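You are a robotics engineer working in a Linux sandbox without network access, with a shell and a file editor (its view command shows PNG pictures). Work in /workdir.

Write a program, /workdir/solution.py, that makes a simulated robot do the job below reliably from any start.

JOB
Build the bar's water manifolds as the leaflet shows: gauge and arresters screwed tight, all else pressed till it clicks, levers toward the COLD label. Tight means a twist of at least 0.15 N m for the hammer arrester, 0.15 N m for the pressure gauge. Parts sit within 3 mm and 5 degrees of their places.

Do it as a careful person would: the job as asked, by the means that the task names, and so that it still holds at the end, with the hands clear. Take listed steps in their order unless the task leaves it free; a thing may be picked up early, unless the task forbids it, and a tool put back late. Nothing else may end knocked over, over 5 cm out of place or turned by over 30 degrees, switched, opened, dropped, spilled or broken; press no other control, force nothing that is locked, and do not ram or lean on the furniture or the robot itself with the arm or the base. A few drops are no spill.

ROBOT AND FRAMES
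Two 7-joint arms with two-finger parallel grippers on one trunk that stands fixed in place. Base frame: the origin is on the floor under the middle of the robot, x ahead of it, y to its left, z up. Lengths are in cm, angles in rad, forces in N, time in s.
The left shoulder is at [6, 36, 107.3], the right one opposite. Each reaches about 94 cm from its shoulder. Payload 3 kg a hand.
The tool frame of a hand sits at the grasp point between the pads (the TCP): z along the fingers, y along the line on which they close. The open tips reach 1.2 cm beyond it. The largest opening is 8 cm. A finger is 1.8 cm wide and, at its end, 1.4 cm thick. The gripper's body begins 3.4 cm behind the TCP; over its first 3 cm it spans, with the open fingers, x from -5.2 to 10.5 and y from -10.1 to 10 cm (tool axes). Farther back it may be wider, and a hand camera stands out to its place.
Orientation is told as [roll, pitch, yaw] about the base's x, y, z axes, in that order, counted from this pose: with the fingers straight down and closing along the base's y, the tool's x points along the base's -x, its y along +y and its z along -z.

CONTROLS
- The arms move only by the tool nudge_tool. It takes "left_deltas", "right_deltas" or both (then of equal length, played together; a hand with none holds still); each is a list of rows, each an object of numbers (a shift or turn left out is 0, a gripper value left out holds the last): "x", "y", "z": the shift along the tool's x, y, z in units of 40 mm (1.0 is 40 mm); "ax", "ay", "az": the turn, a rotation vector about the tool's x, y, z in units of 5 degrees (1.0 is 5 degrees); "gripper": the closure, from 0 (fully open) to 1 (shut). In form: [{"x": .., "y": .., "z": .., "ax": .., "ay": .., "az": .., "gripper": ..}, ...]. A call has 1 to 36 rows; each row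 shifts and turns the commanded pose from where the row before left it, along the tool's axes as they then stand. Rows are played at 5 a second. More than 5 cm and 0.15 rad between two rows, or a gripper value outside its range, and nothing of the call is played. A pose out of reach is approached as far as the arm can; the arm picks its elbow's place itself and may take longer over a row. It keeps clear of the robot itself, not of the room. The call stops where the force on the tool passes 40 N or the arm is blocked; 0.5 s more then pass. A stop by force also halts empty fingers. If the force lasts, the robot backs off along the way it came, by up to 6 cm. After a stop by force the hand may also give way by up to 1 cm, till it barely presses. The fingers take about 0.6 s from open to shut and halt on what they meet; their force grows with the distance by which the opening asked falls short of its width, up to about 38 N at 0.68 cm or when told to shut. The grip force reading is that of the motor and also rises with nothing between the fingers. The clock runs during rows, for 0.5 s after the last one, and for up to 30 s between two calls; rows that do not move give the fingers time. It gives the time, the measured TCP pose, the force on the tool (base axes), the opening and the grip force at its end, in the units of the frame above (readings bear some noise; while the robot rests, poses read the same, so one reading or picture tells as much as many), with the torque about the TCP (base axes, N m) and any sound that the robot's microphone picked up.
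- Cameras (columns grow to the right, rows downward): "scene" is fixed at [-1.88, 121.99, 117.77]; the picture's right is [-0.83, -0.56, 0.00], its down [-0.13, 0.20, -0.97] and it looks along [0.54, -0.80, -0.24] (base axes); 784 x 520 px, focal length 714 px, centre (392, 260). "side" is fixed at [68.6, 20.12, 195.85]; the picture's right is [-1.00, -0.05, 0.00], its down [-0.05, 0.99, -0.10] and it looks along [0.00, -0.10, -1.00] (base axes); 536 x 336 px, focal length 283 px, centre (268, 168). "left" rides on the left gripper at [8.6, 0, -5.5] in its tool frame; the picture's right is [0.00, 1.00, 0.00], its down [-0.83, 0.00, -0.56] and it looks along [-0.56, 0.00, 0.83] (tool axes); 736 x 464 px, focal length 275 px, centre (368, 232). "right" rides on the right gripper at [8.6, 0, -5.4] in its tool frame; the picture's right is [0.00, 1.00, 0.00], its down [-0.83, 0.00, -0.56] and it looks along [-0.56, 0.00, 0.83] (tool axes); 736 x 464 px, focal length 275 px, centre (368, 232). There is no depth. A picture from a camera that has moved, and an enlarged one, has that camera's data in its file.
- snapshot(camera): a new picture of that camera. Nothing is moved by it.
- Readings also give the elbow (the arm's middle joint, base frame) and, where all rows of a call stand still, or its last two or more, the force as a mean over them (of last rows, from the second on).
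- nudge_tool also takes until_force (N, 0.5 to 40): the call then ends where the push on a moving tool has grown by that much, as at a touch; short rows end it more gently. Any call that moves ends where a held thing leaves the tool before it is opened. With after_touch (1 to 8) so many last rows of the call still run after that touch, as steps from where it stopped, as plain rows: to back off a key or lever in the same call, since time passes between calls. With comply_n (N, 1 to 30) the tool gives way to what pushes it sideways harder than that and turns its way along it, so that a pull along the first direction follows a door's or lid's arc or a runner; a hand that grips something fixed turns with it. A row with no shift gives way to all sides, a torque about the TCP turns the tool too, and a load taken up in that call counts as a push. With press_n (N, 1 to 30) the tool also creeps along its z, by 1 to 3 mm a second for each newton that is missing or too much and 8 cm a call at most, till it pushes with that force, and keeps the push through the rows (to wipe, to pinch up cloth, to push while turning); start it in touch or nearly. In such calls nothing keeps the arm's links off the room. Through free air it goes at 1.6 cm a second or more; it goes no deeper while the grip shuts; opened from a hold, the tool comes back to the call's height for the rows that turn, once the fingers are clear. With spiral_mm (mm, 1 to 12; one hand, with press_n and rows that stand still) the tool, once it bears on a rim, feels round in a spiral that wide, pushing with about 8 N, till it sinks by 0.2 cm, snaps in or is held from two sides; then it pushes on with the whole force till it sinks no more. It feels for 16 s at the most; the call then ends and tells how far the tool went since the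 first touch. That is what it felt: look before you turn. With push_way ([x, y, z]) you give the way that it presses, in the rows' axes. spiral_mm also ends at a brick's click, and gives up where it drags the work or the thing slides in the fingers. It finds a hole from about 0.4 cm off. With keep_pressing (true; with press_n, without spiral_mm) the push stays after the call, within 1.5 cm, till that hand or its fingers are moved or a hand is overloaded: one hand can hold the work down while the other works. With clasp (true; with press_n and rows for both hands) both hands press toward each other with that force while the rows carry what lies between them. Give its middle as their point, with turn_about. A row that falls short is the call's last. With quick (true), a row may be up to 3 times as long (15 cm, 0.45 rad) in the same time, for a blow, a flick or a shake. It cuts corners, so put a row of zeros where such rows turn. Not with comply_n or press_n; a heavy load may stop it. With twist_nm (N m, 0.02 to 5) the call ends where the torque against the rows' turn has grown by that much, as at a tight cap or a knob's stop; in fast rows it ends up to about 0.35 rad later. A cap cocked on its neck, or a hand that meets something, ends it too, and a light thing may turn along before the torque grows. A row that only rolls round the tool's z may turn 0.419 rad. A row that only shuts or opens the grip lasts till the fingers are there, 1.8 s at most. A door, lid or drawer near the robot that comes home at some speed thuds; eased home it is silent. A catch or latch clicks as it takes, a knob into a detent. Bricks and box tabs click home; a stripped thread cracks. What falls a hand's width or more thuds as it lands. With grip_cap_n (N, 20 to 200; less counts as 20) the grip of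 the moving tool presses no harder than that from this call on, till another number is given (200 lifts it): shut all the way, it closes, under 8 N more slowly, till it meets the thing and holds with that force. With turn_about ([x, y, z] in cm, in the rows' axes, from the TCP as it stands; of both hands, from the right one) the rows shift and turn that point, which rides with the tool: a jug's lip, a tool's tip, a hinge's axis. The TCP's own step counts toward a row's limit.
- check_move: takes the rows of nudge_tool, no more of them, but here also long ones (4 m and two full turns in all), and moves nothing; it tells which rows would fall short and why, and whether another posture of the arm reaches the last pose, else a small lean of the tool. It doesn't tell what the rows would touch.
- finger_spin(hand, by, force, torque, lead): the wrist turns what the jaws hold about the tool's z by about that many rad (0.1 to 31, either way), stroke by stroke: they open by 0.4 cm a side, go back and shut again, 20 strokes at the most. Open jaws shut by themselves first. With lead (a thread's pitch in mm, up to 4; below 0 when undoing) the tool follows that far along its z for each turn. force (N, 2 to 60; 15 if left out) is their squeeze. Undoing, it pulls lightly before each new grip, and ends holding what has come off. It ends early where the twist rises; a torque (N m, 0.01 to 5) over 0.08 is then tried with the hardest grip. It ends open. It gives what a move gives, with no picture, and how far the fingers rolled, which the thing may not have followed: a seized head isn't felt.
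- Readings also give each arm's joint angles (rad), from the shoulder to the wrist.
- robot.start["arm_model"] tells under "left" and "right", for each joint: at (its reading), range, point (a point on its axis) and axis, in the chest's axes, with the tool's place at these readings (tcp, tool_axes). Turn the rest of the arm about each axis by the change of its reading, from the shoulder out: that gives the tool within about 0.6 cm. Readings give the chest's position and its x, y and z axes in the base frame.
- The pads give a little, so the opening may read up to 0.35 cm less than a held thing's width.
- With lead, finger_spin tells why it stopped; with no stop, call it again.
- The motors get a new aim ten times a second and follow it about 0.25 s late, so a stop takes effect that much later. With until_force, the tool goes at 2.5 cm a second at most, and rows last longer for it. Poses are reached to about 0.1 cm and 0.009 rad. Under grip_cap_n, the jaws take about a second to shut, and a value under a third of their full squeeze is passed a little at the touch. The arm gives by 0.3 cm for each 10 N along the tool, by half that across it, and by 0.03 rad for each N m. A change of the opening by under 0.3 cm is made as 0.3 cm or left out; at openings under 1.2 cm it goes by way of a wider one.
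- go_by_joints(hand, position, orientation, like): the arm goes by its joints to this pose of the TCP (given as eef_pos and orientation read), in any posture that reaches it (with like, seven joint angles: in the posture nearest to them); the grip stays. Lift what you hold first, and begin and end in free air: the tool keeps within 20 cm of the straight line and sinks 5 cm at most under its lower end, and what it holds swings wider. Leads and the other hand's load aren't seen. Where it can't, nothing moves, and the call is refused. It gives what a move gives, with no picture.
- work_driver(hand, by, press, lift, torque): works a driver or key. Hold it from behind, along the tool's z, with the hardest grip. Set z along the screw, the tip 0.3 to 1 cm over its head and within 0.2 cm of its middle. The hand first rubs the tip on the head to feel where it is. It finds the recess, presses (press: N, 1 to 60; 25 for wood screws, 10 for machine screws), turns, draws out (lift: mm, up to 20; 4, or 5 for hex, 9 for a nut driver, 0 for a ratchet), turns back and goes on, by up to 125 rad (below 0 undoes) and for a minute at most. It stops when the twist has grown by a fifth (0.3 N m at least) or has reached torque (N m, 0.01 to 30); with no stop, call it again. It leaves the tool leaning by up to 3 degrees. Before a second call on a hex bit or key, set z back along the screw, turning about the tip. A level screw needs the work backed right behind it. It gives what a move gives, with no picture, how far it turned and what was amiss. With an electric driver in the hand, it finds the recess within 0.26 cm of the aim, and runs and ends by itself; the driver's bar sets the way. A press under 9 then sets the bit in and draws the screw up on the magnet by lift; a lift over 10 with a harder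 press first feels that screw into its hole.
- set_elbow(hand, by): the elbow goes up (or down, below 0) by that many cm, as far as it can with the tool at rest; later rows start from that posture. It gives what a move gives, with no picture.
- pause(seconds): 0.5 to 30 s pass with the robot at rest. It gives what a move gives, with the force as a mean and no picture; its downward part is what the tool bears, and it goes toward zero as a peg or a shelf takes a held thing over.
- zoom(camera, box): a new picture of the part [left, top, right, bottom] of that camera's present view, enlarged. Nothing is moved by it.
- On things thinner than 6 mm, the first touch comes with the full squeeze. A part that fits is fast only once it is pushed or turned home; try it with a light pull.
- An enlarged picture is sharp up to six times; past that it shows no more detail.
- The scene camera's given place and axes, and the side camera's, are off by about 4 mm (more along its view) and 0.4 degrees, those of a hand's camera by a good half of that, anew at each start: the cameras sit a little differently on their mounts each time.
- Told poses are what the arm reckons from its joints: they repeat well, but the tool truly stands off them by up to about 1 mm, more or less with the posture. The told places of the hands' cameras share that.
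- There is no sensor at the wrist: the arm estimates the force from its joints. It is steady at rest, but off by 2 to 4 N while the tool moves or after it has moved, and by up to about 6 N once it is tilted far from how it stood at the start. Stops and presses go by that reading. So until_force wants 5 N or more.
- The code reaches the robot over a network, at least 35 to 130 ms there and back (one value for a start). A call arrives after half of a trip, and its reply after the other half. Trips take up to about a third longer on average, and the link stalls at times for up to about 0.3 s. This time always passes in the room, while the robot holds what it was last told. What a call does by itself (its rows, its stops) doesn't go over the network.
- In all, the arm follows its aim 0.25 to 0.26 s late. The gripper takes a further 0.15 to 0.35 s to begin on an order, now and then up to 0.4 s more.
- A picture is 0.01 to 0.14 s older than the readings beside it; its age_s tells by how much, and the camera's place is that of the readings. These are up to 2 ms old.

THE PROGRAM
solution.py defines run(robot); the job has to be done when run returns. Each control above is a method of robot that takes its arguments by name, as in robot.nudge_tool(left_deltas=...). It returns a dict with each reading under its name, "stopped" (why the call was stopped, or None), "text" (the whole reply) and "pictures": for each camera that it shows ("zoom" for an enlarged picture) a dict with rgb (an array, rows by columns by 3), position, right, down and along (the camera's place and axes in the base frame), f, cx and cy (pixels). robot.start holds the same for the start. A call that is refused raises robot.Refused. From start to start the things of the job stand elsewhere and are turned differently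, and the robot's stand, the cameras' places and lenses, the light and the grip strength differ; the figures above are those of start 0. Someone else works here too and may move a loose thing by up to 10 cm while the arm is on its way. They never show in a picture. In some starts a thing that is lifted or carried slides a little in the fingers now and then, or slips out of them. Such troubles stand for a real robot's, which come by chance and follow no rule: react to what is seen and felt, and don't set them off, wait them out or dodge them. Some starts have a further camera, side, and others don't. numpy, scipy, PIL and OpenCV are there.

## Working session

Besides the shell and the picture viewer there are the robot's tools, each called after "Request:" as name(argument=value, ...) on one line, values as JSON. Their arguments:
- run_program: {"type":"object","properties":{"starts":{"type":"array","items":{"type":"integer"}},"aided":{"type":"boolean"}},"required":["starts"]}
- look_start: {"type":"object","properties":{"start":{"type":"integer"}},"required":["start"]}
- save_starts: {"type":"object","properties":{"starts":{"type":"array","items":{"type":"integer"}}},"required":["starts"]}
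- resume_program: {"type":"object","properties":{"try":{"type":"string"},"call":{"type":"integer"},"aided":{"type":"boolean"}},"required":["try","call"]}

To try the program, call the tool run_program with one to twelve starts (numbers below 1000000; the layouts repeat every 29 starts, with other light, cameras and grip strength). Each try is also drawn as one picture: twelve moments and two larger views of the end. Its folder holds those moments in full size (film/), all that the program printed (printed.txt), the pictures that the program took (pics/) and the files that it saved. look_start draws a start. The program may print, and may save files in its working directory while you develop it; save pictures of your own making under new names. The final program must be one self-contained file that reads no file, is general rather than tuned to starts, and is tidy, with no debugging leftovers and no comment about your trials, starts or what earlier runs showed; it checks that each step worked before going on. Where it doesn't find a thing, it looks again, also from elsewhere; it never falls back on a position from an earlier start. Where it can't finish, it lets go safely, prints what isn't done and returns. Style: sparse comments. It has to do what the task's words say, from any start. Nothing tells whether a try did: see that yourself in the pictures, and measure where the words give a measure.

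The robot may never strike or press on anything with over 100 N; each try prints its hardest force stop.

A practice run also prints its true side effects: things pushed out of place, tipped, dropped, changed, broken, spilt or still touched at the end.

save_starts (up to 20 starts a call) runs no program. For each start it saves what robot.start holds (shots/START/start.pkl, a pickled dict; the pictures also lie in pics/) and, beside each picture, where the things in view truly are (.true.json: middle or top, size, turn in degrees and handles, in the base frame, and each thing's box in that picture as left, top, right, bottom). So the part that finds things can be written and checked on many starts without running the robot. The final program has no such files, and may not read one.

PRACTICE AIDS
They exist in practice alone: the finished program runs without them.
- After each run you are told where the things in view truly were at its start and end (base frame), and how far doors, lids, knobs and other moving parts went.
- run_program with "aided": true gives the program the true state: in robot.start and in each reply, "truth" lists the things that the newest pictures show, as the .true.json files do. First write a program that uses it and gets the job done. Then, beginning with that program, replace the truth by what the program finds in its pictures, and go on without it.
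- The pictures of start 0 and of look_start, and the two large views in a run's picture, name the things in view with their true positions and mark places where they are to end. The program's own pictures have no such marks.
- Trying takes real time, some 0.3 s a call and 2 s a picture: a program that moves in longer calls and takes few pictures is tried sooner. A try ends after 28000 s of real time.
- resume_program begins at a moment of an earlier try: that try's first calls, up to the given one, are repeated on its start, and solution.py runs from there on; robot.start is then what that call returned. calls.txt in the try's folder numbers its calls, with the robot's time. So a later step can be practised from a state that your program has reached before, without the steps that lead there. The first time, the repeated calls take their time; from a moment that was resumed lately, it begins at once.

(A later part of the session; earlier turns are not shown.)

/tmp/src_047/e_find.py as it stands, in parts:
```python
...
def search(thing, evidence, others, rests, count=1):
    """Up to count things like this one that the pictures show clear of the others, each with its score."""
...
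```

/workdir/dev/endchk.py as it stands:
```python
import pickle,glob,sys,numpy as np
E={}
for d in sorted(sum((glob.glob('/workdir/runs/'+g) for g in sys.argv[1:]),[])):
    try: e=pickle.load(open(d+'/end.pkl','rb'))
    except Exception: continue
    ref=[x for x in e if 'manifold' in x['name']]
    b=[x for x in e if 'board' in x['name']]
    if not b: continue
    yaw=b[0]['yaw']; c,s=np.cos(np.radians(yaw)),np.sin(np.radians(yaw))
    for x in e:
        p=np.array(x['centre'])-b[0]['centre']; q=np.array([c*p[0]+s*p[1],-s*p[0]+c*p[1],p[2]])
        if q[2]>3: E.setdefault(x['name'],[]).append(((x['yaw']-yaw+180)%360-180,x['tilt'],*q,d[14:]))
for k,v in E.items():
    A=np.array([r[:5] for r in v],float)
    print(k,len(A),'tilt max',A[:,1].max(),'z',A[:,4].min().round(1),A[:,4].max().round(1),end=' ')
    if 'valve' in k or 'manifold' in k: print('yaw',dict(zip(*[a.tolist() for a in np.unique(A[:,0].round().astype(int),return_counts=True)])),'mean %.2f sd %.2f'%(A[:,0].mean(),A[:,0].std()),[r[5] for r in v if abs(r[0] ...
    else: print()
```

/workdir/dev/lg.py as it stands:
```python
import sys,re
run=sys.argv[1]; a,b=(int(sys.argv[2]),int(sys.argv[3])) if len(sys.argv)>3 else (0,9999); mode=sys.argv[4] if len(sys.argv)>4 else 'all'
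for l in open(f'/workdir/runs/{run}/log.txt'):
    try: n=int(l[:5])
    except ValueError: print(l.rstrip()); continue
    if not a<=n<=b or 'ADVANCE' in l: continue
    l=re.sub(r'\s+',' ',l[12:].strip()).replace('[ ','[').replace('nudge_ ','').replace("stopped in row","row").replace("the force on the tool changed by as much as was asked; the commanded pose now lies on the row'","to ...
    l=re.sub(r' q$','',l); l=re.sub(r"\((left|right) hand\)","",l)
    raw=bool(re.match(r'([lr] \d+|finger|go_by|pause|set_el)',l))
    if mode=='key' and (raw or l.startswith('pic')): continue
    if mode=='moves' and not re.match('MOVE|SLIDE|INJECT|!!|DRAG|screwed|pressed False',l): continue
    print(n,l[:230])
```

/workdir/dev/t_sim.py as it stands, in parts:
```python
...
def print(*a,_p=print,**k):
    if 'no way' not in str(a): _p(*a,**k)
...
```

Request:
run_program(starts=[124,125,126,127,128,129,130,131,132,133,134,135], aided=true)

```text
start 124: the program ran to its end; ended at 1414 s after 622 calls; force stops 0; side effects: none; picture: runs/050_start124/film.png
truly, at the start (base frame, cm): manifold board middle [73.2, 14.9, 75.3], turned -86.0 degrees; hot manifold middle [65.5, 58.3, 75.8], turned 95.0 degrees; hot valve middle [90.7, 44.0, 75.1], turned 48.0 degrees; pipe stub middle [87.6, -15.7, 79.0], turned -115.0 degrees; hot valve middle [80.3, 52.1, 75.1], turned 17.0 degrees; pipe stub middle [79.7, -18.6, 79.0], turned -115.0 degrees; hot valve middle [54.4, 52.5, 75.1], turned -62.0 degrees; pipe stub middle [82.6, -26.6, 79.0], turned -115.0 degrees; hammer arrester middle [60.0, -1.0, 75.3], turned 90.0 degrees; cold manifold middle [51.7, 9.8, 77.3], turned -81.0 degrees; cold valve middle [55.7, 67.5, 75.1], turned 64.0 degrees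; pipe stub middle [82.2, -13.1, 79.0], turned -115.0 degrees; cold valve middle [75.1, 42.3, 75.1], turned -136.0 degrees; pipe stub middle [85.1, -21.1, 79.0], turned -115.0 degrees; cold valve middle [52.2, 44.9, 75.1], turned -90.0 degrees; pipe stub middle [77.2, -24.1, 79.0], turned -115.0 degrees
truly, at the end (base frame, cm): manifold board middle [53.4, 12.5, 75.3], turned -89.0 degrees; hot manifold middle [57.5, 9.3, 79.1], turned -89.0 degrees; hot valve middle [56.7, 18.1, 83.4], turned -89.0 degrees; pipe stub middle [57.5, 7.1, 88.6], turned -119.0 degrees; hot valve middle [56.8, 12.6, 83.4], turned -89.0 degrees; pipe stub middle [57.3, 18.1, 88.6], turned -119.0 degrees; hot valve middle [56.9, 7.1, 83.4], turned -90.0 degrees; pipe stub middle [57.4, 12.6, 88.6], turned -119.0 degrees; hammer arrester middle [49.7, 0.2, 84.5], turned 28.0 degrees; cold manifold middle [49.4, 12.4, 79.1], turned -89.0 degrees; cold valve middle [48.9, 6.9, 83.4], turned -91.0 degrees; pipe stub middle [49.4, 12.4, 88.6], turned -119.0 degrees; cold valve middle [48.8, 12.4, 83.4], turned -88.0 degrees; pipe stub middle [49.5, 6.9, 88.6], turned -119.0 degrees; cold valve middle [48.7, 17.9, 83.4], turned -90.0 degrees; pipe stub middle [49.3, 17.9, 88.6], turned -119.0 degrees
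620: Both manifolds are built.
calls 620 clock 1413 real 1229 cpu 52

start 125: the program ran to its end; ended at 1697 s after 780 calls; force stops 0; side effects: none; picture: runs/050_start125/film.png
truly, at the start (base frame, cm): manifold board middle [70.0, 5.0, 75.3], turned -90.0 degrees; hot manifold middle [93.3, 44.2, 75.8], turned -47.0 degrees; hot valve middle [67.6, 54.9, 75.1], turned -171.0 degrees; pipe stub middle [78.5, -24.2, 79.0], turned -53.0 degrees; hot valve middle [62.1, 42.4, 75.1], turned 81.0 degrees; pipe stub middle [77.4, -32.6, 79.0], turned -53.0 degrees; hot valve middle [47.6, 12.9, 75.1], turned 102.0 degrees; pipe stub middle [85.8, -33.7, 79.0], turned -53.0 degrees; hammer arrester middle [86.7, -5.5, 75.3], turned -86.0 degrees; cold manifold middle [51.9, -7.5, 77.3], turned 69.0 degrees; cold valve middle [86.6, 9.3, 75.1], turned 142.0 degrees; pipe stub middle [73.8, -27.8, 79.0], turned -53.0 degrees; cold valve middle [55.6, 50.5, 75.1], turned -135.0 degrees; pipe stub middle [82.2, -28.9, 79.0], turned -53.0 degrees; cold valve middle [75.8, 30.5, 75.1], turned -156.0 degrees; pipe stub middle [81.0, -37.3, 79.0], turned -53.0 degrees
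truly, at the end (base frame, cm): manifold board middle [64.0, 1.8, 75.3], turned -83.0 degrees; hot manifold middle [68.3, -1.0, 79.1], turned -83.0 degrees; hot valve middle [67.4, 2.2, 83.4], turned -83.0 degrees; pipe stub middle [67.3, 7.7, 88.6], turned -39.0 degrees; hot valve middle [68.0, -3.3, 83.4], turned -83.0 degrees; pipe stub middle [68.0, 2.3, 88.6], turned -54.0 degrees; hot valve middle [66.7, 7.7, 83.4], turned -84.0 degrees; pipe stub middle [68.7, -3.1, 88.6], turned -54.0 degrees; hammer arrester middle [69.4, -9.9, 84.5], turned -47.0 degrees; cold manifold middle [60.0, 1.4, 79.1], turned -83.0 degrees; cold valve middle [59.4, 1.3, 83.4], turned -83.0 degrees; pipe stub middle [59.4, 6.8, 88.6], turned -54.0 degrees; cold valve middle [60.0, -4.2, 83.4], turned -84.0 degrees; pipe stub middle [60.0, 1.4, 88.6], turned -53.0 degrees; cold valve middle [58.8, 6.7, 83.4], turned -83.0 degrees; pipe stub middle [60.7, -4.1, 88.6], turned -53.0 degrees
118: the cold manifold has to go the other way round
337: the hot valve slipped out of the left hand
355: the cold valve slipped out of the left hand
537: the hot valve slipped out of the left hand
550: the fingers did not get down beside the hot valve
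639: the cold valve slipped out of the left hand
778: Both manifolds are built.
calls 778 clock 1696 real 1464 cpu 79

start 126: the program ran to its end; ended at 1356 s after 599 calls; force stops 0; side effects: none; picture: runs/050_start126/film.png
truly, at the start (base frame, cm): manifold board middle [72.6, 5.1, 75.3], turned 85.0 degrees; hot manifold middle [79.9, 38.1, 75.8], turned 111.0 degrees; hot valve middle [48.4, 23.8, 75.1], turned 78.0 degrees; pipe stub middle [79.6, -24.8, 79.0], turned -87.0 degrees; hot valve middle [63.4, 35.3, 75.1], turned 51.0 degrees; pipe stub middle [73.9, -31.1, 79.0], turned -87.0 degrees; hot valve middle [47.2, 37.6, 75.1], turned 91.0 degrees; pipe stub middle [80.2, -36.8, 79.0], turned -87.0 degrees; hammer arrester middle [47.5, -22.3, 75.3], turned 19.0 degrees; cold manifold middle [55.7, 0.5, 77.3], turned -81.0 degrees; cold valve middle [56.1, 24.2, 75.1], turned -139.0 degrees; pipe stub middle [73.6, -25.1, 79.0], turned -87.0 degrees; cold valve middle [60.0, 52.0, 75.1], turned -115.0 degrees; pipe stub middle [79.9, -30.8, 79.0], turned -87.0 degrees; cold valve middle [50.9, 44.5, 75.1], turned 26.0 degrees; pipe stub middle [74.2, -37.1, 79.0], turned -87.0 degrees
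truly, at the end (base frame, cm): manifold board middle [62.7, 3.3, 75.3], turned 85.0 degrees; hot manifold middle [59.0, 6.9, 79.1], turned 85.0 degrees; hot valve middle [59.3, 3.6, 83.4], turned 86.0 degrees; pipe stub middle [59.2, 9.1, 88.6], turned -80.0 degrees; hot valve middle [58.9, -1.9, 83.4], turned 85.0 degrees; pipe stub middle [58.7, 3.6, 88.6], turned -80.0 degrees; hot valve middle [59.8, 9.0, 83.4], turned 84.0 degrees; pipe stub middle [58.3, -1.8, 88.6], turned -79.0 degrees; hammer arrester middle [59.8, 15.8, 84.5], turned -76.0 degrees; cold manifold middle [66.7, 3.0, 79.1], turned 85.0 degrees; cold valve middle [66.8, -2.6, 83.4], turned 84.0 degrees; pipe stub middle [67.2, 8.4, 88.6], turned -80.0 degrees; cold valve middle [67.3, 2.9, 83.4], turned 85.0 degrees; pipe stub middle [66.7, 3.0, 88.6], turned -80.0 degrees; cold valve middle [67.8, 8.4, 83.4], turned 86.0 degrees; pipe stub middle [66.2, -2.5, 88.6], turned -80.0 degrees
597: Both manifolds are built.
calls 597 clock 1356 real 1151 cpu 51

start 127: the program ran to its end; ended at 1520 s after 690 calls; force stops 0; side effects: none; picture: runs/050_start127/film.png
truly, at the start (base frame, cm): manifold board middle [71.9, 4.7, 75.3], turned 90.0 degrees; hot manifold middle [78.0, 38.0, 77.3], turned -90.0 degrees; hot valve middle [60.5, 29.1, 75.1], turned -169.0 degrees; pipe stub middle [86.2, -23.9, 79.0], turned -96.0 degrees; hot valve middle [87.4, 20.1, 75.1], turned 43.0 degrees; pipe stub middle [79.7, -29.3, 79.0], turned -96.0 degrees; hot valve middle [50.7, 30.2, 75.1], turned 168.0 degrees; pipe stub middle [85.0, -35.8, 79.0], turned -96.0 degrees; hammer arrester middle [59.8, -19.7, 75.3], turned 96.0 degrees; cold manifold middle [57.0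, 4.5, 77.3], turned -81.0 degrees; cold valve middle [65.1, 37.7, 75.1], turned 108.0 degrees; pipe stub middle [80.3, -23.3, 79.0], turned -96.0 degrees; cold valve middle [59.1, 45.5, 75.1], turned 19.0 degrees; pipe stub middle [85.6, -29.9, 79.0], turned -96.0 degrees; cold valve middle [87.3, 46.5, 75.1], turned 116.0 degrees; pipe stub middle [79.1, -35.2, 79.0], turned -96.0 degrees
truly, at the end (base frame, cm): manifold board middle [60.4, 4.7, 75.3], turned 91.0 degrees; hot manifold middle [56.4, 7.9, 79.1], turned 91.0 degrees; hot valve middle [57.1, -0.9, 83.4], turned 89.0 degrees; pipe stub middle [56.4, 4.6, 88.6], turned -89.0 degrees; hot valve middle [57.0, 10.1, 83.4], turned 91.0 degrees; pipe stub middle [56.3, 10.1, 88.6], turned -89.0 degrees; hot valve middle [57.0, 4.6, 83.4], turned 91.0 degrees; pipe stub middle [56.5, -0.8, 88.6], turned -89.0 degrees; hammer arrester middle [64.3, 16.9, 84.5], turned -102.0 degrees; cold manifold middle [64.4, 4.7, 79.1], turned 91.0 degrees; cold valve middle [65.1, -0.8, 83.4], turned 90.0 degrees; pipe stub middle [64.3, 10.2, 88.6], turned -74.0 degrees; cold valve middle [65.0, 4.7, 83.4], turned 91.0 degrees; pipe stub middle [64.5, -0.8, 88.6], turned -89.0 degrees; cold valve middle [65.0, 10.2, 83.4], turned 90.0 degrees; pipe stub middle [64.4, 4.7, 88.6], turned -89.0 degrees
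145: the arrester slipped out of the right hand
417: the cold valve slipped out of the left hand
467: the fingers did not get down beside the cold valve
688: Both manifolds are built.
calls 688 clock 1519 real 1353 cpu 55

start 128: the program ran to its end; ended at 1416 s after 633 calls; force stops 0; side effects: none; picture: runs/050_start128/film.png
truly, at the start (base frame, cm): manifold board middle [69.0, -2.3, 75.3], turned -89.0 degrees; hot manifold middle [83.0, 9.1, 75.8], turned -90.0 degrees; hot valve middle [72.5, 24.7, 75.1], turned -18.0 degrees; pipe stub middle [78.0, -25.4, 79.0], turned -83.0 degrees; hot valve middle [61.3, 25.7, 75.1], turned -55.0 degrees; pipe stub middle [72.8, -32.2, 79.0], turned -83.0 degrees; hot valve middle [85.4, 38.9, 75.1], turned 36.0 degrees; pipe stub middle [79.6, -37.4, 79.0], turned -83.0 degrees; hammer arrester middle [61.3, -34.3, 75.3], turned 64.0 degrees; cold manifold middle [52.8, 2.3, 77.3], turned -92.0 degrees; cold valve middle [47.6, 21.0, 75.1], turned -91.0 degrees; pipe stub middle [72.1, -26.2, 79.0], turned -83.0 degrees; cold valve middle [62.3, 47.6, 75.1], turned -131.0 degrees; pipe stub middle [78.8, -31.4, 79.0], turned -83.0 degrees; cold valve middle [57.5, 33.1, 75.1], turned -86.0 degrees; pipe stub middle [73.6, -38.1, 79.0], turned -83.0 degrees
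truly, at the end (base frame, cm): manifold board middle [63.3, -0.6, 75.3], turned -88.0 degrees; hot manifold middle [67.4, -3.8, 79.1], turned -88.0 degrees; hot valve middle [66.8, -6.1, 83.4], turned -86.0 degrees; pipe stub middle [67.1, 5.0, 88.6], turned -88.0 degrees; hot valve middle [66.7, -0.5, 83.4], turned -88.0 degrees; pipe stub middle [67.3, -0.5, 88.6], turned -87.0 degrees; hot valve middle [66.5, 5.0, 83.4], turned -87.0 degrees; pipe stub middle [67.4, -6.0, 88.6], turned -88.0 degrees; hammer arrester middle [59.7, -13.0, 84.5], turned -45.0 degrees; cold manifold middle [59.3, -0.8, 79.1], turned -88.0 degrees; cold valve middle [58.5, 4.7, 83.4], turned -89.0 degrees; pipe stub middle [59.1, 4.7, 88.6], turned -87.0 degrees; cold valve middle [58.9, -6.3, 83.4], turned -89.0 degrees; pipe stub middle [59.3, -0.8, 88.6], turned -88.0 degrees; cold valve middle [58.7, -0.8, 83.4], turned -88.0 degrees; pipe stub middle [59.5, -6.3, 88.6], turned -88.0 degrees
308: the cold valve slipped out of the right hand
631: Both manifolds are built.
calls 631 clock 1416 real 1236 cpu 65

start 129: the program ran to its end; ended at 1404 s after 619 calls; force stops 0; side effects: none; picture: runs/050_start129/film.png
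truly, at the start (base frame, cm): manifold board middle [72.6, 4.2, 75.3], turned -95.0 degrees; hot manifold middle [73.9, 38.6, 75.8], turned -105.0 degrees; hot valve middle [58.3, 29.1, 75.1], turned 129.0 degrees; pipe stub middle [82.8, -19.3, 79.0], turned -91.0 degrees; hot valve middle [61.7, 49.5, 75.1], turned -2.0 degrees; pipe stub middle [76.7, -25.3, 79.0], turned -91.0 degrees; hot valve middle [49.8, 19.2, 75.1], turned 62.0 degrees; pipe stub middle [82.7, -31.3, 79.0], turned -91.0 degrees; hammer arrester middle [65.7, -21.4, 75.3], turned -128.0 degrees; cold manifold middle [55.2, -11.7, 77.3], turned -86.0 degrees; cold valve middle [52.4, 38.2, 75.1], turned 139.0 degrees; pipe stub middle [76.8, -19.3, 79.0], turned -91.0 degrees; cold valve middle [56.3, 9.9, 75.1], turned -94.0 degrees; pipe stub middle [82.7, -25.3, 79.0], turned -91.0 degrees; cold valve middle [86.2, 27.6, 75.1], turned 82.0 degrees; pipe stub middle [76.7, -31.3, 79.0], turned -91.0 degrees
truly, at the end (base frame, cm): manifold board middle [60.9, 4.3, 75.3], turned -92.0 degrees; hot manifold middle [64.8, 0.9, 79.1], turned -92.0 degrees; hot valve middle [64.5, 9.7, 83.4], turned -92.0 degrees; pipe stub middle [64.9, 4.1, 88.6], turned -92.0 degrees; hot valve middle [64.3, 4.2, 83.4], turned -91.0 degrees; pipe stub middle [65.1, 9.6, 88.6], turned -92.0 degrees; hot valve middle [64.1, -1.4, 83.4], turned -90.0 degrees; pipe stub middle [64.7, -1.3, 88.6], turned -92.0 degrees; hammer arrester middle [56.5, -7.8, 84.5], turned -74.0 degrees; cold manifold middle [56.9, 4.4, 79.1], turned -92.0 degrees; cold valve middle [56.1, -1.1, 83.4], turned -90.0 degrees; pipe stub middle [57.1, 9.9, 88.6], turned -92.0 degrees; cold valve middle [56.5, 9.9, 83.4], turned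 -91.0 degrees; pipe stub middle [56.7, -1.1, 88.6], turned -92.0 degrees; cold valve middle [56.3, 4.4, 83.4], turned -91.0 degrees; pipe stub middle [56.9, 4.4, 88.6], turned -92.0 degrees
199: the arrester has been moved
301: the hot valve slipped out of the left hand
617: Both manifolds are built.
calls 617 clock 1403 real 1191 cpu 52

start 130: the program ran to its end; ended at 1582 s after 733 calls; force stops 0; side effects: none; picture: runs/050_start130/film.png
truly, at the start (base frame, cm): manifold board middle [70.0, 5.0, 75.3], turned -90.0 degrees; hot manifold middle [86.2, 39.5, 75.8], turned 134.0 degrees; hot valve middle [85.1, 18.3, 75.1], turned 178.0 degrees; pipe stub middle [75.6, -20.2, 79.0], turned -105.0 degrees; hot valve middle [59.5, 51.7, 75.1], turned 96.0 degrees; pipe stub middle [68.2, -24.5, 79.0], turned -105.0 degrees; hot valve middle [65.4, 28.2, 75.1], turned -141.0 degrees; pipe stub middle [72.5, -31.8, 79.0], turned -105.0 degrees; hammer arrester middle [92.8, -29.7, 75.3], turned -97.0 degrees; cold manifold middle [53.0, 23.4, 77.3], turned 104.0 degrees; cold valve middle [85.2, 8.8, 75.1], turned 179.0 degrees; pipe stub middle [69.8, -18.7, 79.0], turned -105.0 degrees; cold valve middle [69.0, 54.2, 75.1], turned 140.0 degrees; pipe stub middle [74.0, -26.0, 79.0], turned -105.0 degrees; cold valve middle [69.6, 34.3, 75.1], turned -73.0 degrees; pipe stub middle [66.7, -30.2, 79.0], turned -105.0 degrees
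truly, at the end (base frame, cm): manifold board middle [56.2, 6.8, 75.3], turned -91.0 degrees; hot manifold middle [60.1, 3.5, 79.1], turned -91.0 degrees; hot valve middle [59.6, 12.2, 83.4], turned -90.0 degrees; pipe stub middle [60.2, 6.7, 88.6], turned -106.0 degrees; hot valve middle [59.5, 6.7, 83.4], turned -90.0 degrees; pipe stub middle [60.1, 1.2, 88.6], turned -106.0 degrees; hot valve middle [59.4, 1.2, 83.4], turned -91.0 degrees; pipe stub middle [60.3, 12.2, 88.6], turned -106.0 degrees; hammer arrester middle [59.9, -5.5, 84.5], turned -26.0 degrees; cold manifold middle [52.2, 6.9, 79.1], turned -91.0 degrees; cold valve middle [51.6, 12.4, 83.4], turned -90.0 degrees; pipe stub middle [52.3, 12.4, 88.6], turned -106.0 degrees; cold valve middle [51.5, 6.9, 83.4], turned -91.0 degrees; pipe stub middle [52.2, 6.9, 88.6], turned -106.0 degrees; cold valve middle [51.4, 1.4, 83.4], turned -90.0 degrees; pipe stub middle [52.0, 1.4, 88.6], turned -106.0 degrees
71: the cold valve slipped out of the left hand
89: the cold manifold slipped out of the right hand
101: the cold manifold has been moved
123: the cold manifold has to go the other way round
463: the cold valve slipped out of the left hand
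597: the cold valve has been moved
731: Both manifolds are built.
calls 731 clock 1582 real 1358 cpu 90

start 131: the program ran to its end; ended at 1378 s after 609 calls; force stops 0; side effects: none; picture: runs/050_start131/film.png
truly, at the start (base frame, cm): manifold board middle [73.5, 2.6, 75.3], turned -80.0 degrees; hot manifold middle [91.9, 36.5, 75.8], turned -1.0 degrees; hot valve middle [46.3, 9.4, 75.1], turned 75.0 degrees; pipe stub middle [77.8, -24.5, 79.0], turned -60.0 degrees; hot valve middle [64.6, 31.2, 75.1], turned 29.0 degrees; pipe stub middle [75.6, -32.7, 79.0], turned -60.0 degrees; hot valve middle [57.2, 36.0, 75.1], turned -14.0 degrees; pipe stub middle [83.8, -34.9, 79.0], turned -60.0 degrees; hammer arrester middle [48.8, -11.4, 75.3], turned -147.0 degrees; cold manifold middle [55.6, 9.9, 77.3], turned -82.0 degrees; cold valve middle [51.6, 51.5, 75.1], turned 61.0 degrees; pipe stub middle [72.6, -27.5, 79.0], turned -60.0 degrees; cold valve middle [84.6, 27.9, 75.1], turned 158.0 degrees; pipe stub middle [80.8, -29.7, 79.0], turned -60.0 degrees; cold valve middle [61.2, 49.0, 75.1], turned -158.0 degrees; pipe stub middle [78.6, -37.9, 79.0], turned -60.0 degrees
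truly, at the end (base frame, cm): manifold board middle [63.4, 0.5, 75.3], turned -79.0 degrees; hot manifold middle [67.9, -1.9, 79.1], turned -79.0 degrees; hot valve middle [65.6, 6.6, 83.4], turned -78.0 degrees; pipe stub middle [66.2, 6.7, 88.6], turned -48.0 degrees; hot valve middle [67.7, -4.2, 83.4], turned -78.0 degrees; pipe stub middle [67.3, 1.3, 88.6], turned -49.0 degrees; hot valve middle [66.7, 1.2, 83.4], turned -78.0 degrees; pipe stub middle [68.3, -4.1, 88.6], turned -64.0 degrees; hammer arrester middle [61.9, -12.2, 84.5], turned 71.0 degrees; cold manifold middle [59.4, -0.2, 79.1], turned -78.0 degrees; cold valve middle [59.9, -5.8, 83.4], turned -80.0 degrees; pipe stub middle [58.3, 5.1, 88.6], turned -63.0 degrees; cold valve middle [57.7, 5.0, 83.4], turned -79.0 degrees; pipe stub middle [59.4, -0.2, 88.6], turned -63.0 degrees; cold valve middle [58.8, -0.4, 83.4], turned -78.0 degrees; pipe stub middle [60.5, -5.7, 88.6], turned -64.0 degrees
607: Both manifolds are built.
calls 607 clock 1378 real 1200 cpu 53

start 132: the program ran to its end; ended at 1606 s after 732 calls; force stops 0; side effects: none; picture: runs/050_start132/film.png
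truly, at the start (base frame, cm): manifold board middle [71.1, -1.1, 75.3], turned 93.0 degrees; hot manifold middle [61.5, 46.8, 75.8], turned -11.0 degrees; hot valve middle [50.1, 34.7, 75.1], turned 12.0 degrees; pipe stub middle [76.7, -29.1, 79.0], turned -88.0 degrees; hot valve middle [85.3, 10.6, 75.1], turned 135.0 degrees; pipe stub middle [70.9, -35.3, 79.0], turned -88.0 degrees; hot valve middle [49.6, 24.5, 75.1], turned -171.0 degrees; pipe stub middle [77.1, -41.1, 79.0], turned -88.0 degrees; hammer arrester middle [56.1, -50.0, 75.3], turned 166.0 degrees; cold manifold middle [52.7, -2.0, 77.3], turned -72.0 degrees; cold valve middle [83.0, 23.3, 75.1], turned 29.0 degrees; pipe stub middle [70.7, -29.3, 79.0], turned -88.0 degrees; cold valve middle [67.8, 33.9, 75.1], turned 36.0 degrees; pipe stub middle [76.9, -35.1, 79.0], turned -88.0 degrees; cold valve middle [64.9, 21.9, 75.1], turned -93.0 degrees; pipe stub middle [71.1, -41.3, 79.0], turned -88.0 degrees
truly, at the end (base frame, cm): manifold board middle [65.3, -1.3, 75.3], turned 90.0 degrees; hot manifold middle [61.3, 1.9, 79.1], turned 89.0 degrees; hot valve middle [62.0, 4.2, 83.4], turned 89.0 degrees; pipe stub middle [61.4, 4.2, 88.6], turned -91.0 degrees; hot valve middle [61.9, -6.8, 83.4], turned 90.0 degrees; pipe stub middle [61.3, -1.3, 88.6], turned -90.0 degrees; hot valve middle [61.9, -1.3, 83.4], turned 90.0 degrees; pipe stub middle [61.2, -6.8, 88.6], turned -76.0 degrees; hammer arrester middle [61.4, 10.9, 84.5], turned -107.0 degrees; cold manifold middle [69.3, -1.4, 79.1], turned 90.0 degrees; cold valve middle [70.0, 4.1, 83.4], turned 90.0 degrees; pipe stub middle [69.3, 4.1, 88.6], turned -90.0 degrees; cold valve middle [69.9, -6.9, 83.4], turned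 88.0 degrees; pipe stub middle [69.3, -1.4, 88.6], turned -90.0 degrees; cold valve middle [69.9, -1.4, 83.4], turned 89.0 degrees; pipe stub middle [69.3, -6.9, 88.6], turned -91.0 degrees
201: the arrester does not enter its seat
205: something is in the way under the arrester
209: something is in the way under the arrester
213: something is in the way under the arrester
400: the hot valve slipped out of the left hand
730: Both manifolds are built.
calls 730 clock 1605 real 1388 cpu 71

start 133: the program ran to its end; ended at 1379 s after 624 calls; force stops 0; side effects: none; picture: runs/050_start133/film.png
truly, at the start (base frame, cm): manifold board middle [80.8, -6.9, 75.3], turned -86.0 degrees; hot manifold middle [81.0, 29.9, 75.8], turned 3.0 degrees; hot valve middle [61.6, 49.0, 75.1], turned 51.0 degrees; pipe stub middle [93.7, -36.1, 79.0], turned -118.0 degrees; hot valve middle [68.9, 20.5, 75.1], turned 102.0 degrees; pipe stub middle [85.6, -38.6, 79.0], turned -118.0 degrees; hot valve middle [79.5, 17.5, 75.1], turned -82.0 degrees; pipe stub middle [88.1, -46.7, 79.0], turned -118.0 degrees; hammer arrester middle [62.3, -36.0, 75.3], turned 112.0 degrees; cold manifold middle [62.1, -5.4, 77.3], turned -93.0 degrees; cold valve middle [61.0, 34.3, 75.1], turned -48.0 degrees; pipe stub middle [88.4, -33.3, 79.0], turned -118.0 degrees; cold valve middle [62.1, 23.2, 75.1], turned 0.0 degrees; pipe stub middle [90.9, -41.4, 79.0], turned -118.0 degrees; cold valve middle [70.4, 41.1, 75.1], turned -145.0 degrees; pipe stub middle [82.8, -43.9, 79.0], turned -118.0 degrees
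truly, at the end (base frame, cm): manifold board middle [68.9, -8.8, 75.3], turned -84.0 degrees; hot manifold middle [73.2, -11.6, 79.1], turned -84.0 degrees; hot valve middle [72.8, -13.9, 83.4], turned -85.0 degrees; pipe stub middle [73.4, -13.9, 88.6], turned -114.0 degrees; hot valve middle [71.6, -3.0, 83.4], turned -84.0 degrees; pipe stub middle [72.2, -2.9, 88.6], turned -114.0 degrees; hot valve middle [72.2, -8.5, 83.4], turned -85.0 degrees; pipe stub middle [72.8, -8.4, 88.6], turned -114.0 degrees; hammer arrester middle [66.2, -21.4, 84.5], turned -83.0 degrees; cold manifold middle [64.9, -9.2, 79.1], turned -84.0 degrees; cold valve middle [64.3, -9.3, 83.4], turned -84.0 degrees; pipe stub middle [64.9, -9.2, 88.6], turned -114.0 degrees; cold valve middle [63.7, -3.8, 83.4], turned -84.0 degrees; pipe stub middle [65.5, -14.7, 88.6], turned -115.0 degrees; cold valve middle [64.9, -14.8, 83.4], turned -83.0 degrees; pipe stub middle [64.3, -3.8, 88.6], turned -114.0 degrees
622: Both manifolds are built.
calls 622 clock 1379 real 1187 cpu 52

start 134: the program ran to its end; ended at 1363 s after 606 calls; force stops 0; side effects: none; picture: runs/050_start134/film.png
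truly, at the start (base frame, cm): manifold board middle [69.8, -2.7, 75.3], turned -83.0 degrees; hot manifold middle [93.5, 25.1, 75.8], turned 21.0 degrees; hot valve middle [53.9, 19.3, 75.1], turned 25.0 degrees; pipe stub middle [79.3, -30.2, 79.0], turned -75.0 degrees; hot valve middle [65.7, 46.6, 75.1], turned 11.0 degrees; pipe stub middle [75.0, -37.5, 79.0], turned -75.0 degrees; hot valve middle [52.9, 31.9, 75.1], turned -84.0 degrees; pipe stub middle [82.3, -41.8, 79.0], turned -75.0 degrees; hammer arrester middle [89.3, -43.9, 75.3], turned 62.0 degrees; cold manifold middle [50.1, -20.6, 77.3], turned -89.0 degrees; cold valve middle [49.9, 8.9, 75.1], turned -180.0 degrees; pipe stub middle [73.5, -31.7, 79.0], turned -75.0 degrees; cold valve middle [74.4, 26.1, 75.1], turned -140.0 degrees; pipe stub middle [80.8, -36.0, 79.0], turned -75.0 degrees; cold valve middle [63.7, 24.3, 75.1], turned 63.0 degrees; pipe stub middle [76.5, -43.3, 79.0], turned -75.0 degrees
truly, at the end (base frame, cm): manifold board middle [66.1, -4.7, 75.3], turned -82.0 degrees; hot manifold middle [70.5, -7.3, 79.1], turned -82.0 degrees; hot valve middle [70.2, -9.6, 83.4], turned -82.0 degrees; pipe stub middle [69.2, 1.3, 88.6], turned -82.0 degrees; hot valve middle [68.6, 1.2, 83.4], turned -79.0 degrees; pipe stub middle [70.0, -4.1, 88.6], turned -52.0 degrees; hot valve middle [69.4, -4.2, 83.4], turned -81.0 degrees; pipe stub middle [70.9, -9.5, 88.6], turned -82.0 degrees; hammer arrester middle [63.9, -17.3, 84.5], turned -72.0 degrees; cold manifold middle [62.1, -5.2, 79.1], turned -82.0 degrees; cold valve middle [60.7, 0.1, 83.4], turned -82.0 degrees; pipe stub middle [61.3, 0.2, 88.6], turned -81.0 degrees; cold valve middle [61.5, -5.3, 83.4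], turned -80.0 degrees; pipe stub middle [62.1, -5.2, 88.6], turned -67.0 degrees; cold valve middle [62.3, -10.8, 83.4], turned -81.0 degrees; pipe stub middle [63.0, -10.7, 88.6], turned -81.0 degrees
604: Both manifolds are built.
calls 604 clock 1363 real 1178 cpu 53

start 135: the program ran to its end; ended at 1395 s after 627 calls; force stops 0; side effects: none; picture: runs/050_start135/film.png
truly, at the start (base frame, cm): manifold board middle [69.4, 5.7, 75.3], turned -90.0 degrees; hot manifold middle [80.4, 50.7, 75.8], turned -140.0 degrees; hot valve middle [84.8, -2.5, 75.1], turned -24.0 degrees; pipe stub middle [83.6, -25.7, 79.0], turned -109.0 degrees; hot valve middle [52.4, 20.2, 75.1], turned -142.0 degrees; pipe stub middle [75.9, -29.4, 79.0], turned -109.0 degrees; hot valve middle [61.9, 32.8, 75.1], turned -100.0 degrees; pipe stub middle [79.6, -37.0, 79.0], turned -109.0 degrees; hammer arrester middle [62.6, -42.5, 75.3], turned 24.0 degrees; cold manifold middle [55.6, -2.5, 77.3], turned 93.0 degrees; cold valve middle [52.3, 41.3, 75.1], turned 95.0 degrees; pipe stub middle [77.9, -23.7, 79.0], turned -109.0 degrees; cold valve middle [61.1, 55.6, 75.1], turned 15.0 degrees; pipe stub middle [81.6, -31.3, 79.0], turned -109.0 degrees; cold valve middle [77.9, 35.4, 75.1], turned -84.0 degrees; pipe stub middle [73.9, -35.0, 79.0], turned -109.0 degrees
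truly, at the end (base frame, cm): manifold board middle [61.8, 3.8, 75.3], turned -84.0 degrees; hot manifold middle [66.1, 1.0, 79.1], turned -84.0 degrees; hot valve middle [64.6, 9.7, 83.4], turned -84.0 degrees; pipe stub middle [66.4, -1.2, 88.6], turned -115.0 degrees; hot valve middle [65.2, 4.2, 83.4], turned -85.0 degrees; pipe stub middle [65.2, 9.7, 88.6], turned -114.0 degrees; hot valve middle [65.7, -1.3, 83.4], turned -84.0 degrees; pipe stub middle [65.8, 4.2, 88.6], turned -115.0 degrees; hammer arrester middle [67.0, -7.9, 84.5], turned -77.0 degrees; cold manifold middle [57.8, 3.5, 79.1], turned -84.0 degrees; cold valve middle [57.7, -2.1, 83.4], turned -84.0 degrees; pipe stub middle [57.3, 8.9, 88.6], turned -115.0 degrees; cold valve middle [57.2, 3.4, 83.4], turned -84.0 degrees; pipe stub middle [57.8, 3.5, 88.6], turned -115.0 degrees; cold valve middle [56.7, 8.9, 83.4], turned -85.0 degrees; pipe stub middle [58.4, -2.0, 88.6], turned -115.0 degrees
88: the cold manifold has to go the other way round
625: Both manifolds are built.
calls 625 clock 1395 real 1198 cpu 49
```

```bash
cd /workdir && python dev/endchk.py '050*' 2>&1 | cut -c1-220; grep leant runs/050*/log.txt | cut -c1-200; python dev/lg.py 050_start132 160 222 all | cut -c1-190
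```

```text
hot manifold 12 tilt max 0.0 z 3.8 3.8 yaw {-1: 1, 0: 11} mean -0.08 sd 0.28 []
hot valve 36 tilt max 1.0 z 8.1 8.1 yaw {-2: 1, -1: 7, 0: 16, 1: 9, 2: 2, 3: 1} mean 0.19 sd 0.99 []
pipe stub 72 tilt max 1.0 z 13.3 13.3 
hammer arrester 12 tilt max 0.0 z 9.2 9.2 
cold manifold 12 tilt max 0.0 z 3.8 3.8 yaw {0: 11, 1: 1} mean 0.08 sd 0.28 []
cold valve 36 tilt max 0.0 z 8.1 8.1 yaw {-2: 2, -1: 10, 0: 13, 1: 9, 2: 2} mean -0.03 sd 0.99 []
160 r 8 [59.18, -49.97, 81.21] F [-0.1, 0.5, -0.6] w 2.48
161 r 8 [64.12, -50.34, 82.09] F [-1.2, -1.7, -1.0] w 2.48
162 pic 28 right
162 in hand 0.42x74 0.51x68 0.59x68 0.41x68 0.50x75 0.49x68 0.50x63 0.40x72 0.07x91 0.08x95 0.16x74 0.10x93 0.43x68 0.91x32 0.60x66 0.46x65 [0.05 -0.06 -0. ] [0.05 -0.03 -0.56] TRUE [0. 0.15
163 r 4 {uf: 10} [64.04, -50.27, 81.08] F [0.6, -0.4, -0.3] w 2.48
164 r 6 {uf: 5} [64.05, -50.32, 80.51] F [1.8, 0.1, 0.6] w 2.48 q STOP row 6 : touchs line, as far along as t
164 lower: height -0.04
165 r 1 [64.04, -50.32, 80.5] F [1.6, -0.1, 0.5] w 4.0
166 r 3 [64.09, -50.31, 84.97] F [0.1, 0.2, -0.4] w 4.0
166 MOVE right arrester [63.88 -49.98 78.12] -> [61.44 10.76 80.4 ] lean 0>0 skew 0 cost 0.0
167 r 7 [64.02, -50.23, 87.39] F [-0.2, -0.7, 0.1] w 7.99
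168 r 7 [63.95, -50.1, 87.43] F [1.2, 0.2, -1.2] w 7.99
169 r 6 [63.88, -49.87, 87.52] F [-0.6, 1.3, -0.3] w 7.99
170 r 3 [63.83, -49.99, 85.61] F [0.0, 1.9, -1.3] w 7.99
171 pic 29 right
171 locate arrester [1.15] [63.96 -50.06 78.12] moved [0.08 -0.08 0. ] 0.0 TRUE [0.04 0.16 0. ] tilt 0/0
172 r 4 [63.97, -50.02, 84.53] F [0.5, 0.3, -0.8] w 4.0
173 r 9 {uf: 9} [63.94, -50.07, 80.62] F [0.5, 0.6, -0.7] w 4.0 q [-0.55 0.58 0.3 2.02 -0.3 0.57 -0.29]
174 r 1 [63.94, -50.06, 80.62] F [0.6, 1.0, -0.6] w 2.56
175 r 1 [63.92, -50.1, 81.37] F [-0.4, 0.9, -0.4] w 2.61
176 r 1 [63.93, -50.06, 82.1] F [0.5, 0.0, -0.8] w 2.48
177 r 26 [61.27, 10.77, 90.82] F [-1.1, 0.3, -0.9] w 2.48 q [0.34 0.78 0.48 1.43 -0.39 1.03 0.64]
178 r 2 [61.37, 10.76, 89.86] F [-0.5, 0.9, -2.1] w 2.48
179 pic 30 right
179 in hand 0.62x99 0.40x108 0.39x108 0.57x106 0.64x93 0.45x100 0.47x104 0.55x96 [0.41 -0.05 0.01] [1.32 0.01 0.81] TRUE [0.37 0.32 -0.76] tilt 0/1
179 locate board [1.13] [65.71 -1.57 76.38] moved [0.01 -0.12 0. ] 0.3 TRUE [-0.1 0.17 0.05] tilt 0/0
180 r 5 {uf: 10} [61.92, 10.76, 88.99] F [-2.8, 2.0, 0.9] w 2.48
181 r 14 {uf: 6} [61.96, 10.78, 88.98] F [-1.3, 2.1, -1.7] w 2.48 q [0.34 0.82 0.47 1.4 -0.38 1. 0.63] STOP row 4 : touchs line, as far along as t
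181 lower: height 1.97
182 r 1 [61.9, 10.71, 89.73] F [-0.6, 1.0, -1.0] w 2.48
183 r 1 [61.88, 10.72, 90.47] F [-2.0, 1.2, -1.6] w 2.48
184 r 1 [61.88, 10.75, 91.24] F [-0.1, 1.0, -1.4] w 2.48
185 r 1 [61.97, 10.79, 91.97] F [-0.4, 0.3, -0.8] w 2.48
186 r 2 [61.85, 10.76, 89.84] F [0.4, 0.1, -0.8] w 2.48
187 pic 31 right
187 in hand 0.57x100 0.52x106 0.42x112 0.51x109 0.62x93 0.46x101 0.40x105 0.51x100 [0.06 -0.01 0. ] [-0.04 0. 0.43] TRUE [0.4 0.26 -0.68] tilt 1/0
187 locate board [1.15] [65.68 -1.56 76.38] moved [-0.03 0.01 0. ] 0.0 TRUE [-0.07 0.16 0.05] tilt 0/0
188 r 4 {uf: 10} [61.95, 10.87, 89.0] F [0.4, 1.5, 2.7] w 2.48
189 r 14 {uf: 6} [61.97, 10.88, 89.0] F [0.9, 1.0, 0.8] w 2.48 q [0.34 0.82 0.47 1.41 -0.38 0.99 0.61] STOP row 3 : touchs line, as far along as t
189 lower: height 1.99
190 r 1 [61.98, 10.82, 89.69] F [-0.1, 0.2, -1.0] w 2.48
191 r 1 [61.96, 10.79, 90.49] F [-0.7, 1.9, -0.9] w 2.48
192 r 1 [61.94, 10.8, 91.24] F [0.5, 2.0, -1.1] w 2.48
193 r 1 [61.98, 10.79, 91.92] F [-0.4, 1.0, -0.6] w 2.48
194 r 2 [61.85, 10.88, 89.79] F [-0.7, 0.2, -0.2] w 2.48
195 pic 32 right
195 in hand 0.65x100 0.53x106 0.46x113 0.51x108 [0.03 -0. 0. ] [-0.08 0. 0.44] TRUE [0.41 0.26 -0.69] tilt 1/0
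195 locate board [1.14] [65.71 -1.56 76.38] moved [0.02 0. 0. ] 0.0 TRUE [-0.09 0.16 0.05] tilt 0/0
196 r 4 {uf: 10} [62.05, 10.83, 89.01] F [0.7, -0.1, 2.9] w 2.48
197 r 14 {uf: 6} [62.09, 10.83, 89.0] F [1.2, 0.2, 0.8] w 2.48 q [0.35 0.82 0.46 1.4 -0.38 1. 0.6 ] STOP row 4 : touchs line, as far along as t
197 lower: height 1.99
198 r 1 [61.99, 10.8, 89.68] F [-1.0, 0.8, -1.2] w 2.48
199 r 1 [61.99, 10.82, 90.44] F [-0.6, 0.1, -1.5] w 2.48
200 r 1 [61.97, 10.81, 91.19] F [0.8, -0.9, -1.9] w 2.48
201 r 1 [62.08, 10.83, 91.95] F [0.5, 0.6, -2.0] w 2.48
201 !! the arrester does not enter its seat
202 r 27 [64.78, -49.79, 82.07] F [-1.0, 0.1, -1.2] w 2.48 q [-0.56 0.58 0.33 2. -0.27 0.62 -0.36]
203 pic 33 right
203 in hand 0.72x111 0.41x116 0.40x123 0.54x118 [0.06 0.01 0. ] [-0.14 0.01 0.4 ] TRUE [0.57 0.35 -0.76] tilt 2/0
204 r 4 {uf: 10} [64.54, -49.82, 81.36] F [0.5, 1.3, 2.7] w 2.48
205 r 7 {uf: 5} [64.53, -49.82, 81.36] F [0.6, 0.7, 0.2] w 2.48 q STOP row 3 : touchs line, as far along as t
205 lower: height 0.75
205 !! something is in the way under the arrester
206 r 2 [64.52, -49.79, 82.06] F [-0.3, 1.2, -0.6] w 2.48
207 pic 34 right
207 in hand 0.61x112 0.44x115 0.41x125 0.50x119 0.63x105 0.41x115 0.35x117 0.55x114 [-0. 0. 0.] [0.13 0. 0.08] TRUE [0.51 0.28 -0.68] tilt 2/0
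208 r 4 {uf: 10} [64.55, -49.85, 81.37] F [-2.0, 0.6, 3.8] w 2.48
209 r 7 {uf: 5} [64.54, -49.86, 81.37] F [-0.6, 0.3, 0.1] w 2.48 q STOP row 3 : touchs line, as far along as t
209 lower: height 0.75
209 !! something is in the way under the arrester
210 r 2 [64.54, -49.78, 82.06] F [-1.4, 0.3, -1.4] w 2.48
211 pic 35 right
211 in hand 0.66x113 0.47x117 0.41x125 0.55x118 [0.01 0. 0. ] [-0.15 0. -0.02] TRUE [0.53 0.35 -0.65] tilt 2/0
212 r 4 {uf: 10} [64.53, -49.81, 81.35] F [-1.8, 1.2, 1.5] w 2.48
213 r 7 {uf: 5} [64.52, -49.81, 81.35] F [-1.5, 1.3, -0.3] w 2.48 q STOP row 3 : touchs line, as far along as t
213 lower: height 0.73
213 !! something is in the way under the arrester
214 r 2 [64.6, -49.83, 82.11] F [0.3, 0.2, -1.0] w 2.48
215 r 21 {uf: 6} [64.61, -49.86, 81.37] F [-1.4, 0.0, 0.7] w 2.48 q [-0.55 0.59 0.32 2. -0.27 0.61 -0.36] STOP row 4 : touchs line, as far along as t
216 r 1 [64.6, -49.86, 81.37] F [-1.3, 0.0, 1.1] w 4.0
217 r 3 [64.64, -49.84, 85.82] F [1.2, 1.1, -1.5] w 4.0
218 r 16 [66.95, -55.31, 91.08] F [-0.6, 0.4, 1.3] w 7.99 q [-0.91 0.57 0.67 1.84 -0.45 0.88 -2.12]
219 pic 36 right
220 r 14 [58.87, -52.96, 91.02] F [-0.2, 0.6, 0.5] w 7.99 q [-0.75 0.28 0.44 2.2 -0.18 0.7 -0.71]
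221 pic 37 right
222 r 14 [61.1, -44.75, 91.02] F [1.4, 0.8, -0.3] w 7.99 q [-0.45 0.27 0.3 2.19 -0.13 0.7 0.98]
```

```bash
cd /workdir && grep -ho "HEARD .*" runs/04[5-9]*/log.txt runs/050*/log.txt | sed 's/STOP.*//; s/{.*//; s/[0-9][0-9.]*/N/g' | cut -c1-90 | sort | uniq -c | sort -rn | head; grep -ho "screwed .*" runs/04[5-9]*/log.txt runs/050*/log.txt | awk '{printf "%s %.1f\n",$2,$4}' | sort | uniq -c
```

```text
    695 HEARD snap  
      6 HEARD thud  
     14 True -0.0
     15 True -0.1
      1 True -0.2
      1 True -0.3
      1 True -0.4
      1 True -0.6
     17 True 0.0
     57 True 0.1
     27 True 0.2
      8 True 0.3
      5 True 0.4
```

View /workdir/runs/050_start124/film.png

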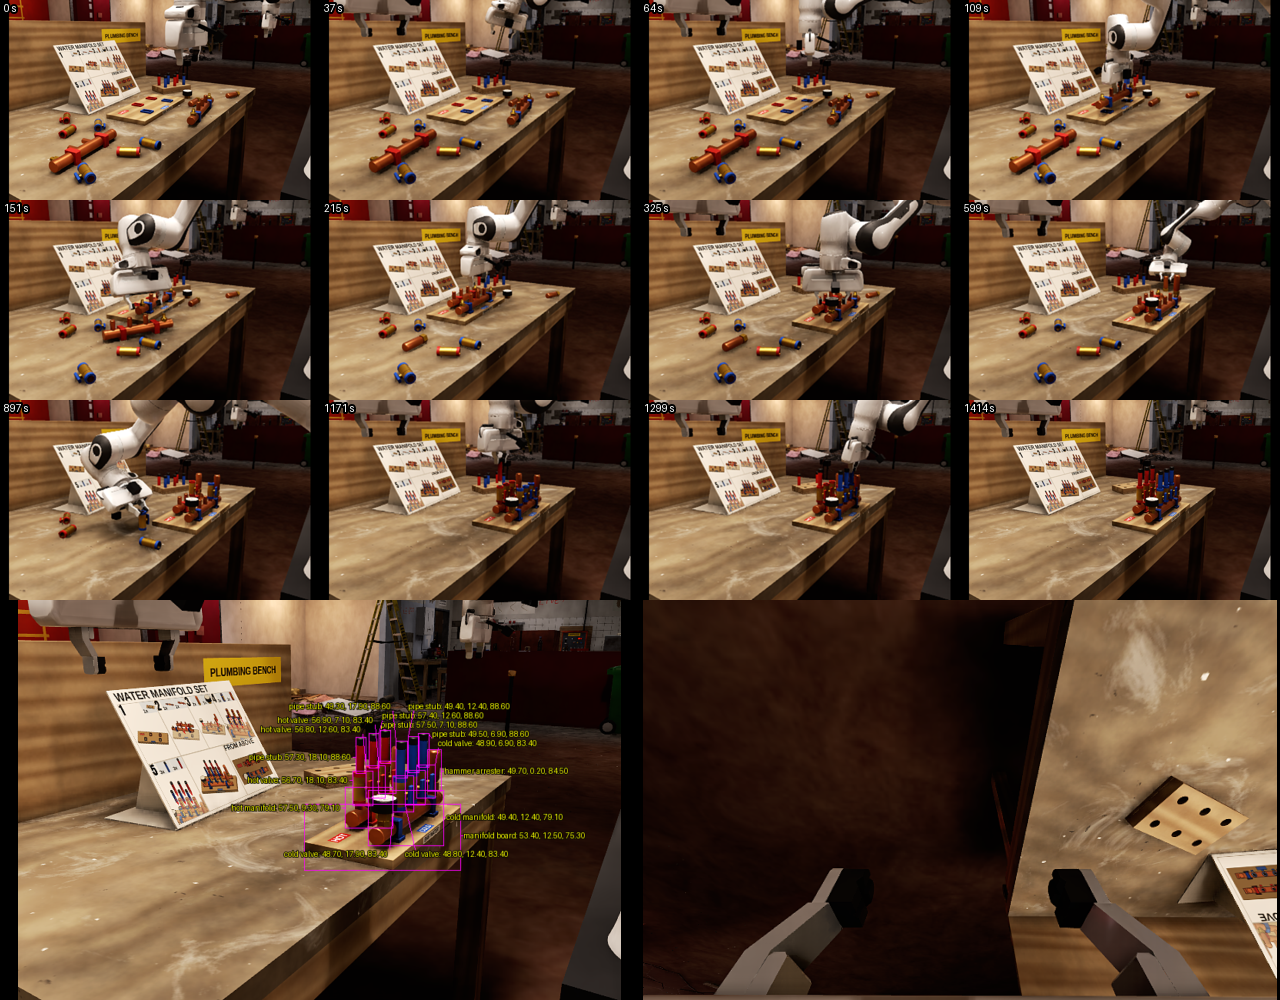

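```bash
cd /workdir && cat > dev/screws.py <<'EOF'
import sys,glob,re,numpy as np
R=[]
for g in sys.argv[1:]:
  for f in sorted(glob.glob('/workdir/runs/'+g+'/log.txt')):
    kind=None; rolled=0; ent=None
    for l in open(f):
        m=re.search(r'MOVE \w+ (\w+)',l)
        if m: kind=m[1]; rolled=0
        m=re.search(r'entered: height (\S+)',l)
        if m: ent=float(m[1])
        m=re.search(r"'fingers rolled': ([-\d.]+)",l)
        if m: rolled+=float(m[1])
        m=re.search(r'^\s*(\d+) .*screwed (\w+) height (\S+)',l)
        if m: R.append((kind,rolled,ent,float(m[3]),f.split('/')[-2],m[1],m[2]))
for k in 'arrester','gauge':
    A=np.array([r[1:4] for r in R if r[0]==k]); print(k,len(A))
    for i,n in enumerate(('rolled','entered','end')): print('  ',n,np.percentile(A[:,i],[0,5,25,50,75,95,100]).round(2))
for r in R:
    if r[1]<19 or abs(r[3])>0.3 or r[6]!='True': print(r)
EOF
python dev/screws.py '04[5-9]*' '050*'
```

```text
arrester 99
   rolled [24.09 24.71 24.85 24.96 25.04 25.24 26.37]
   entered [0.48 0.65 0.69 0.71 0.73 0.77 0.8 ]
   end [-0.32 -0.1   0.    0.09  0.16  0.28  0.42]
gauge 48
   rolled [24.28 24.53 24.83 24.98 25.1  25.34 28.52]
   entered [0.49 0.66 0.69 0.72 0.77 0.85 0.88]
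   end [-0.58 -0.11  0.04  0.09  0.17  0.3   0.4 ]
('arrester', 24.958000000000002, 0.76, 0.39, '045_start95', '155', 'True')
('gauge', 25.115000000000002, 0.77, 0.32, '045_start99', '102', 'True')
('gauge', 24.939999999999998, 0.73, 0.4, '046_start110', '129', 'True')
('gauge', 24.993000000000002, 0.49, -0.58, '047_start116', '156', 'True')
('arrester', 24.939999999999998, 0.64, -0.32, '047_start116', '188', 'True')
('gauge', 24.993, 0.69, -0.36, '050_start130', '240', 'True')
('gauge', 25.133, 0.78, 0.36, '050_start132', '149', 'True')
('arrester', 25.028, 0.72, 0.42, '050_start132', '239', 'True')
('arrester', 25.22, 0.69, 0.31, '050_start132', '290', 'True')
('arrester', 25.011000000000003, 0.74, 0.42, '050_start133', '219', 'True')
```

```bash
cd /workdir && cat dev/build.sh && dev/build.sh final && awk 'length>120' solution.py; python -m pyflakes solution.py 2>&1 | head; grep -n '#\|open(\|pickle\|truth\|print(' solution.py | cut -c1-170; head -20 solution.py
```

```text
#!/bin/bash
cd /workdir
python - "$1" <<'PY'
import glob,sys
s='\n\n'.join(open(f).read() for f in sorted(glob.glob('src/*.py')))
if sys.argv[1]!='final': s+=open('dev/suffix.py').read()
open('solution.py','w').write(s); compile(s,'solution.py','exec')
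print(len(s.split('\n')),'lines')
PY
2076 lines
python3.13: No module named pyflakes
193:# log(R/G), log(G/B) and log brightness of each paint
419:# The ways in which each can rest on a level surface; for parts, upright comes first.
871:# Places along a part's axis where it can be pinched, and its width there.
1397:# These look the same the other way round, but fit only one way.
1527:                print(trouble)
1631:            T = T @ turn(-Z * twist)  # So small a twist is within the picture's noise.
1682:# How far above its seat each part meets the rim of what takes it, and below what height it has passed the rim.
1925:                    print(trouble)
2058:                    print(trouble)
2073:            print(trouble)
2075:    print("Not done: " + "; ".join(flaws) if flaws else "Both manifolds are built.")
"""Builds the bar's two water manifolds with two arms and their hand cameras.

The parts are found by fitting solid models to the pictures. A planner picks the hand, the grip and any
regrasp on the bench; each part is then pressed till it clicks, or screwed till it is tight.
"""
from collections import namedtuple
from contextlib import suppress
from copy import copy
from functools import lru_cache
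from itertools import islice, product

import cv2
import numpy as np
from scipy import ndimage
from scipy.spatial.transform import Rotation

X, Y, Z = np.eye(3)
DOWN = np.diag([-1.0, 1.0, -1.0])
DEG = np.pi / 180
```

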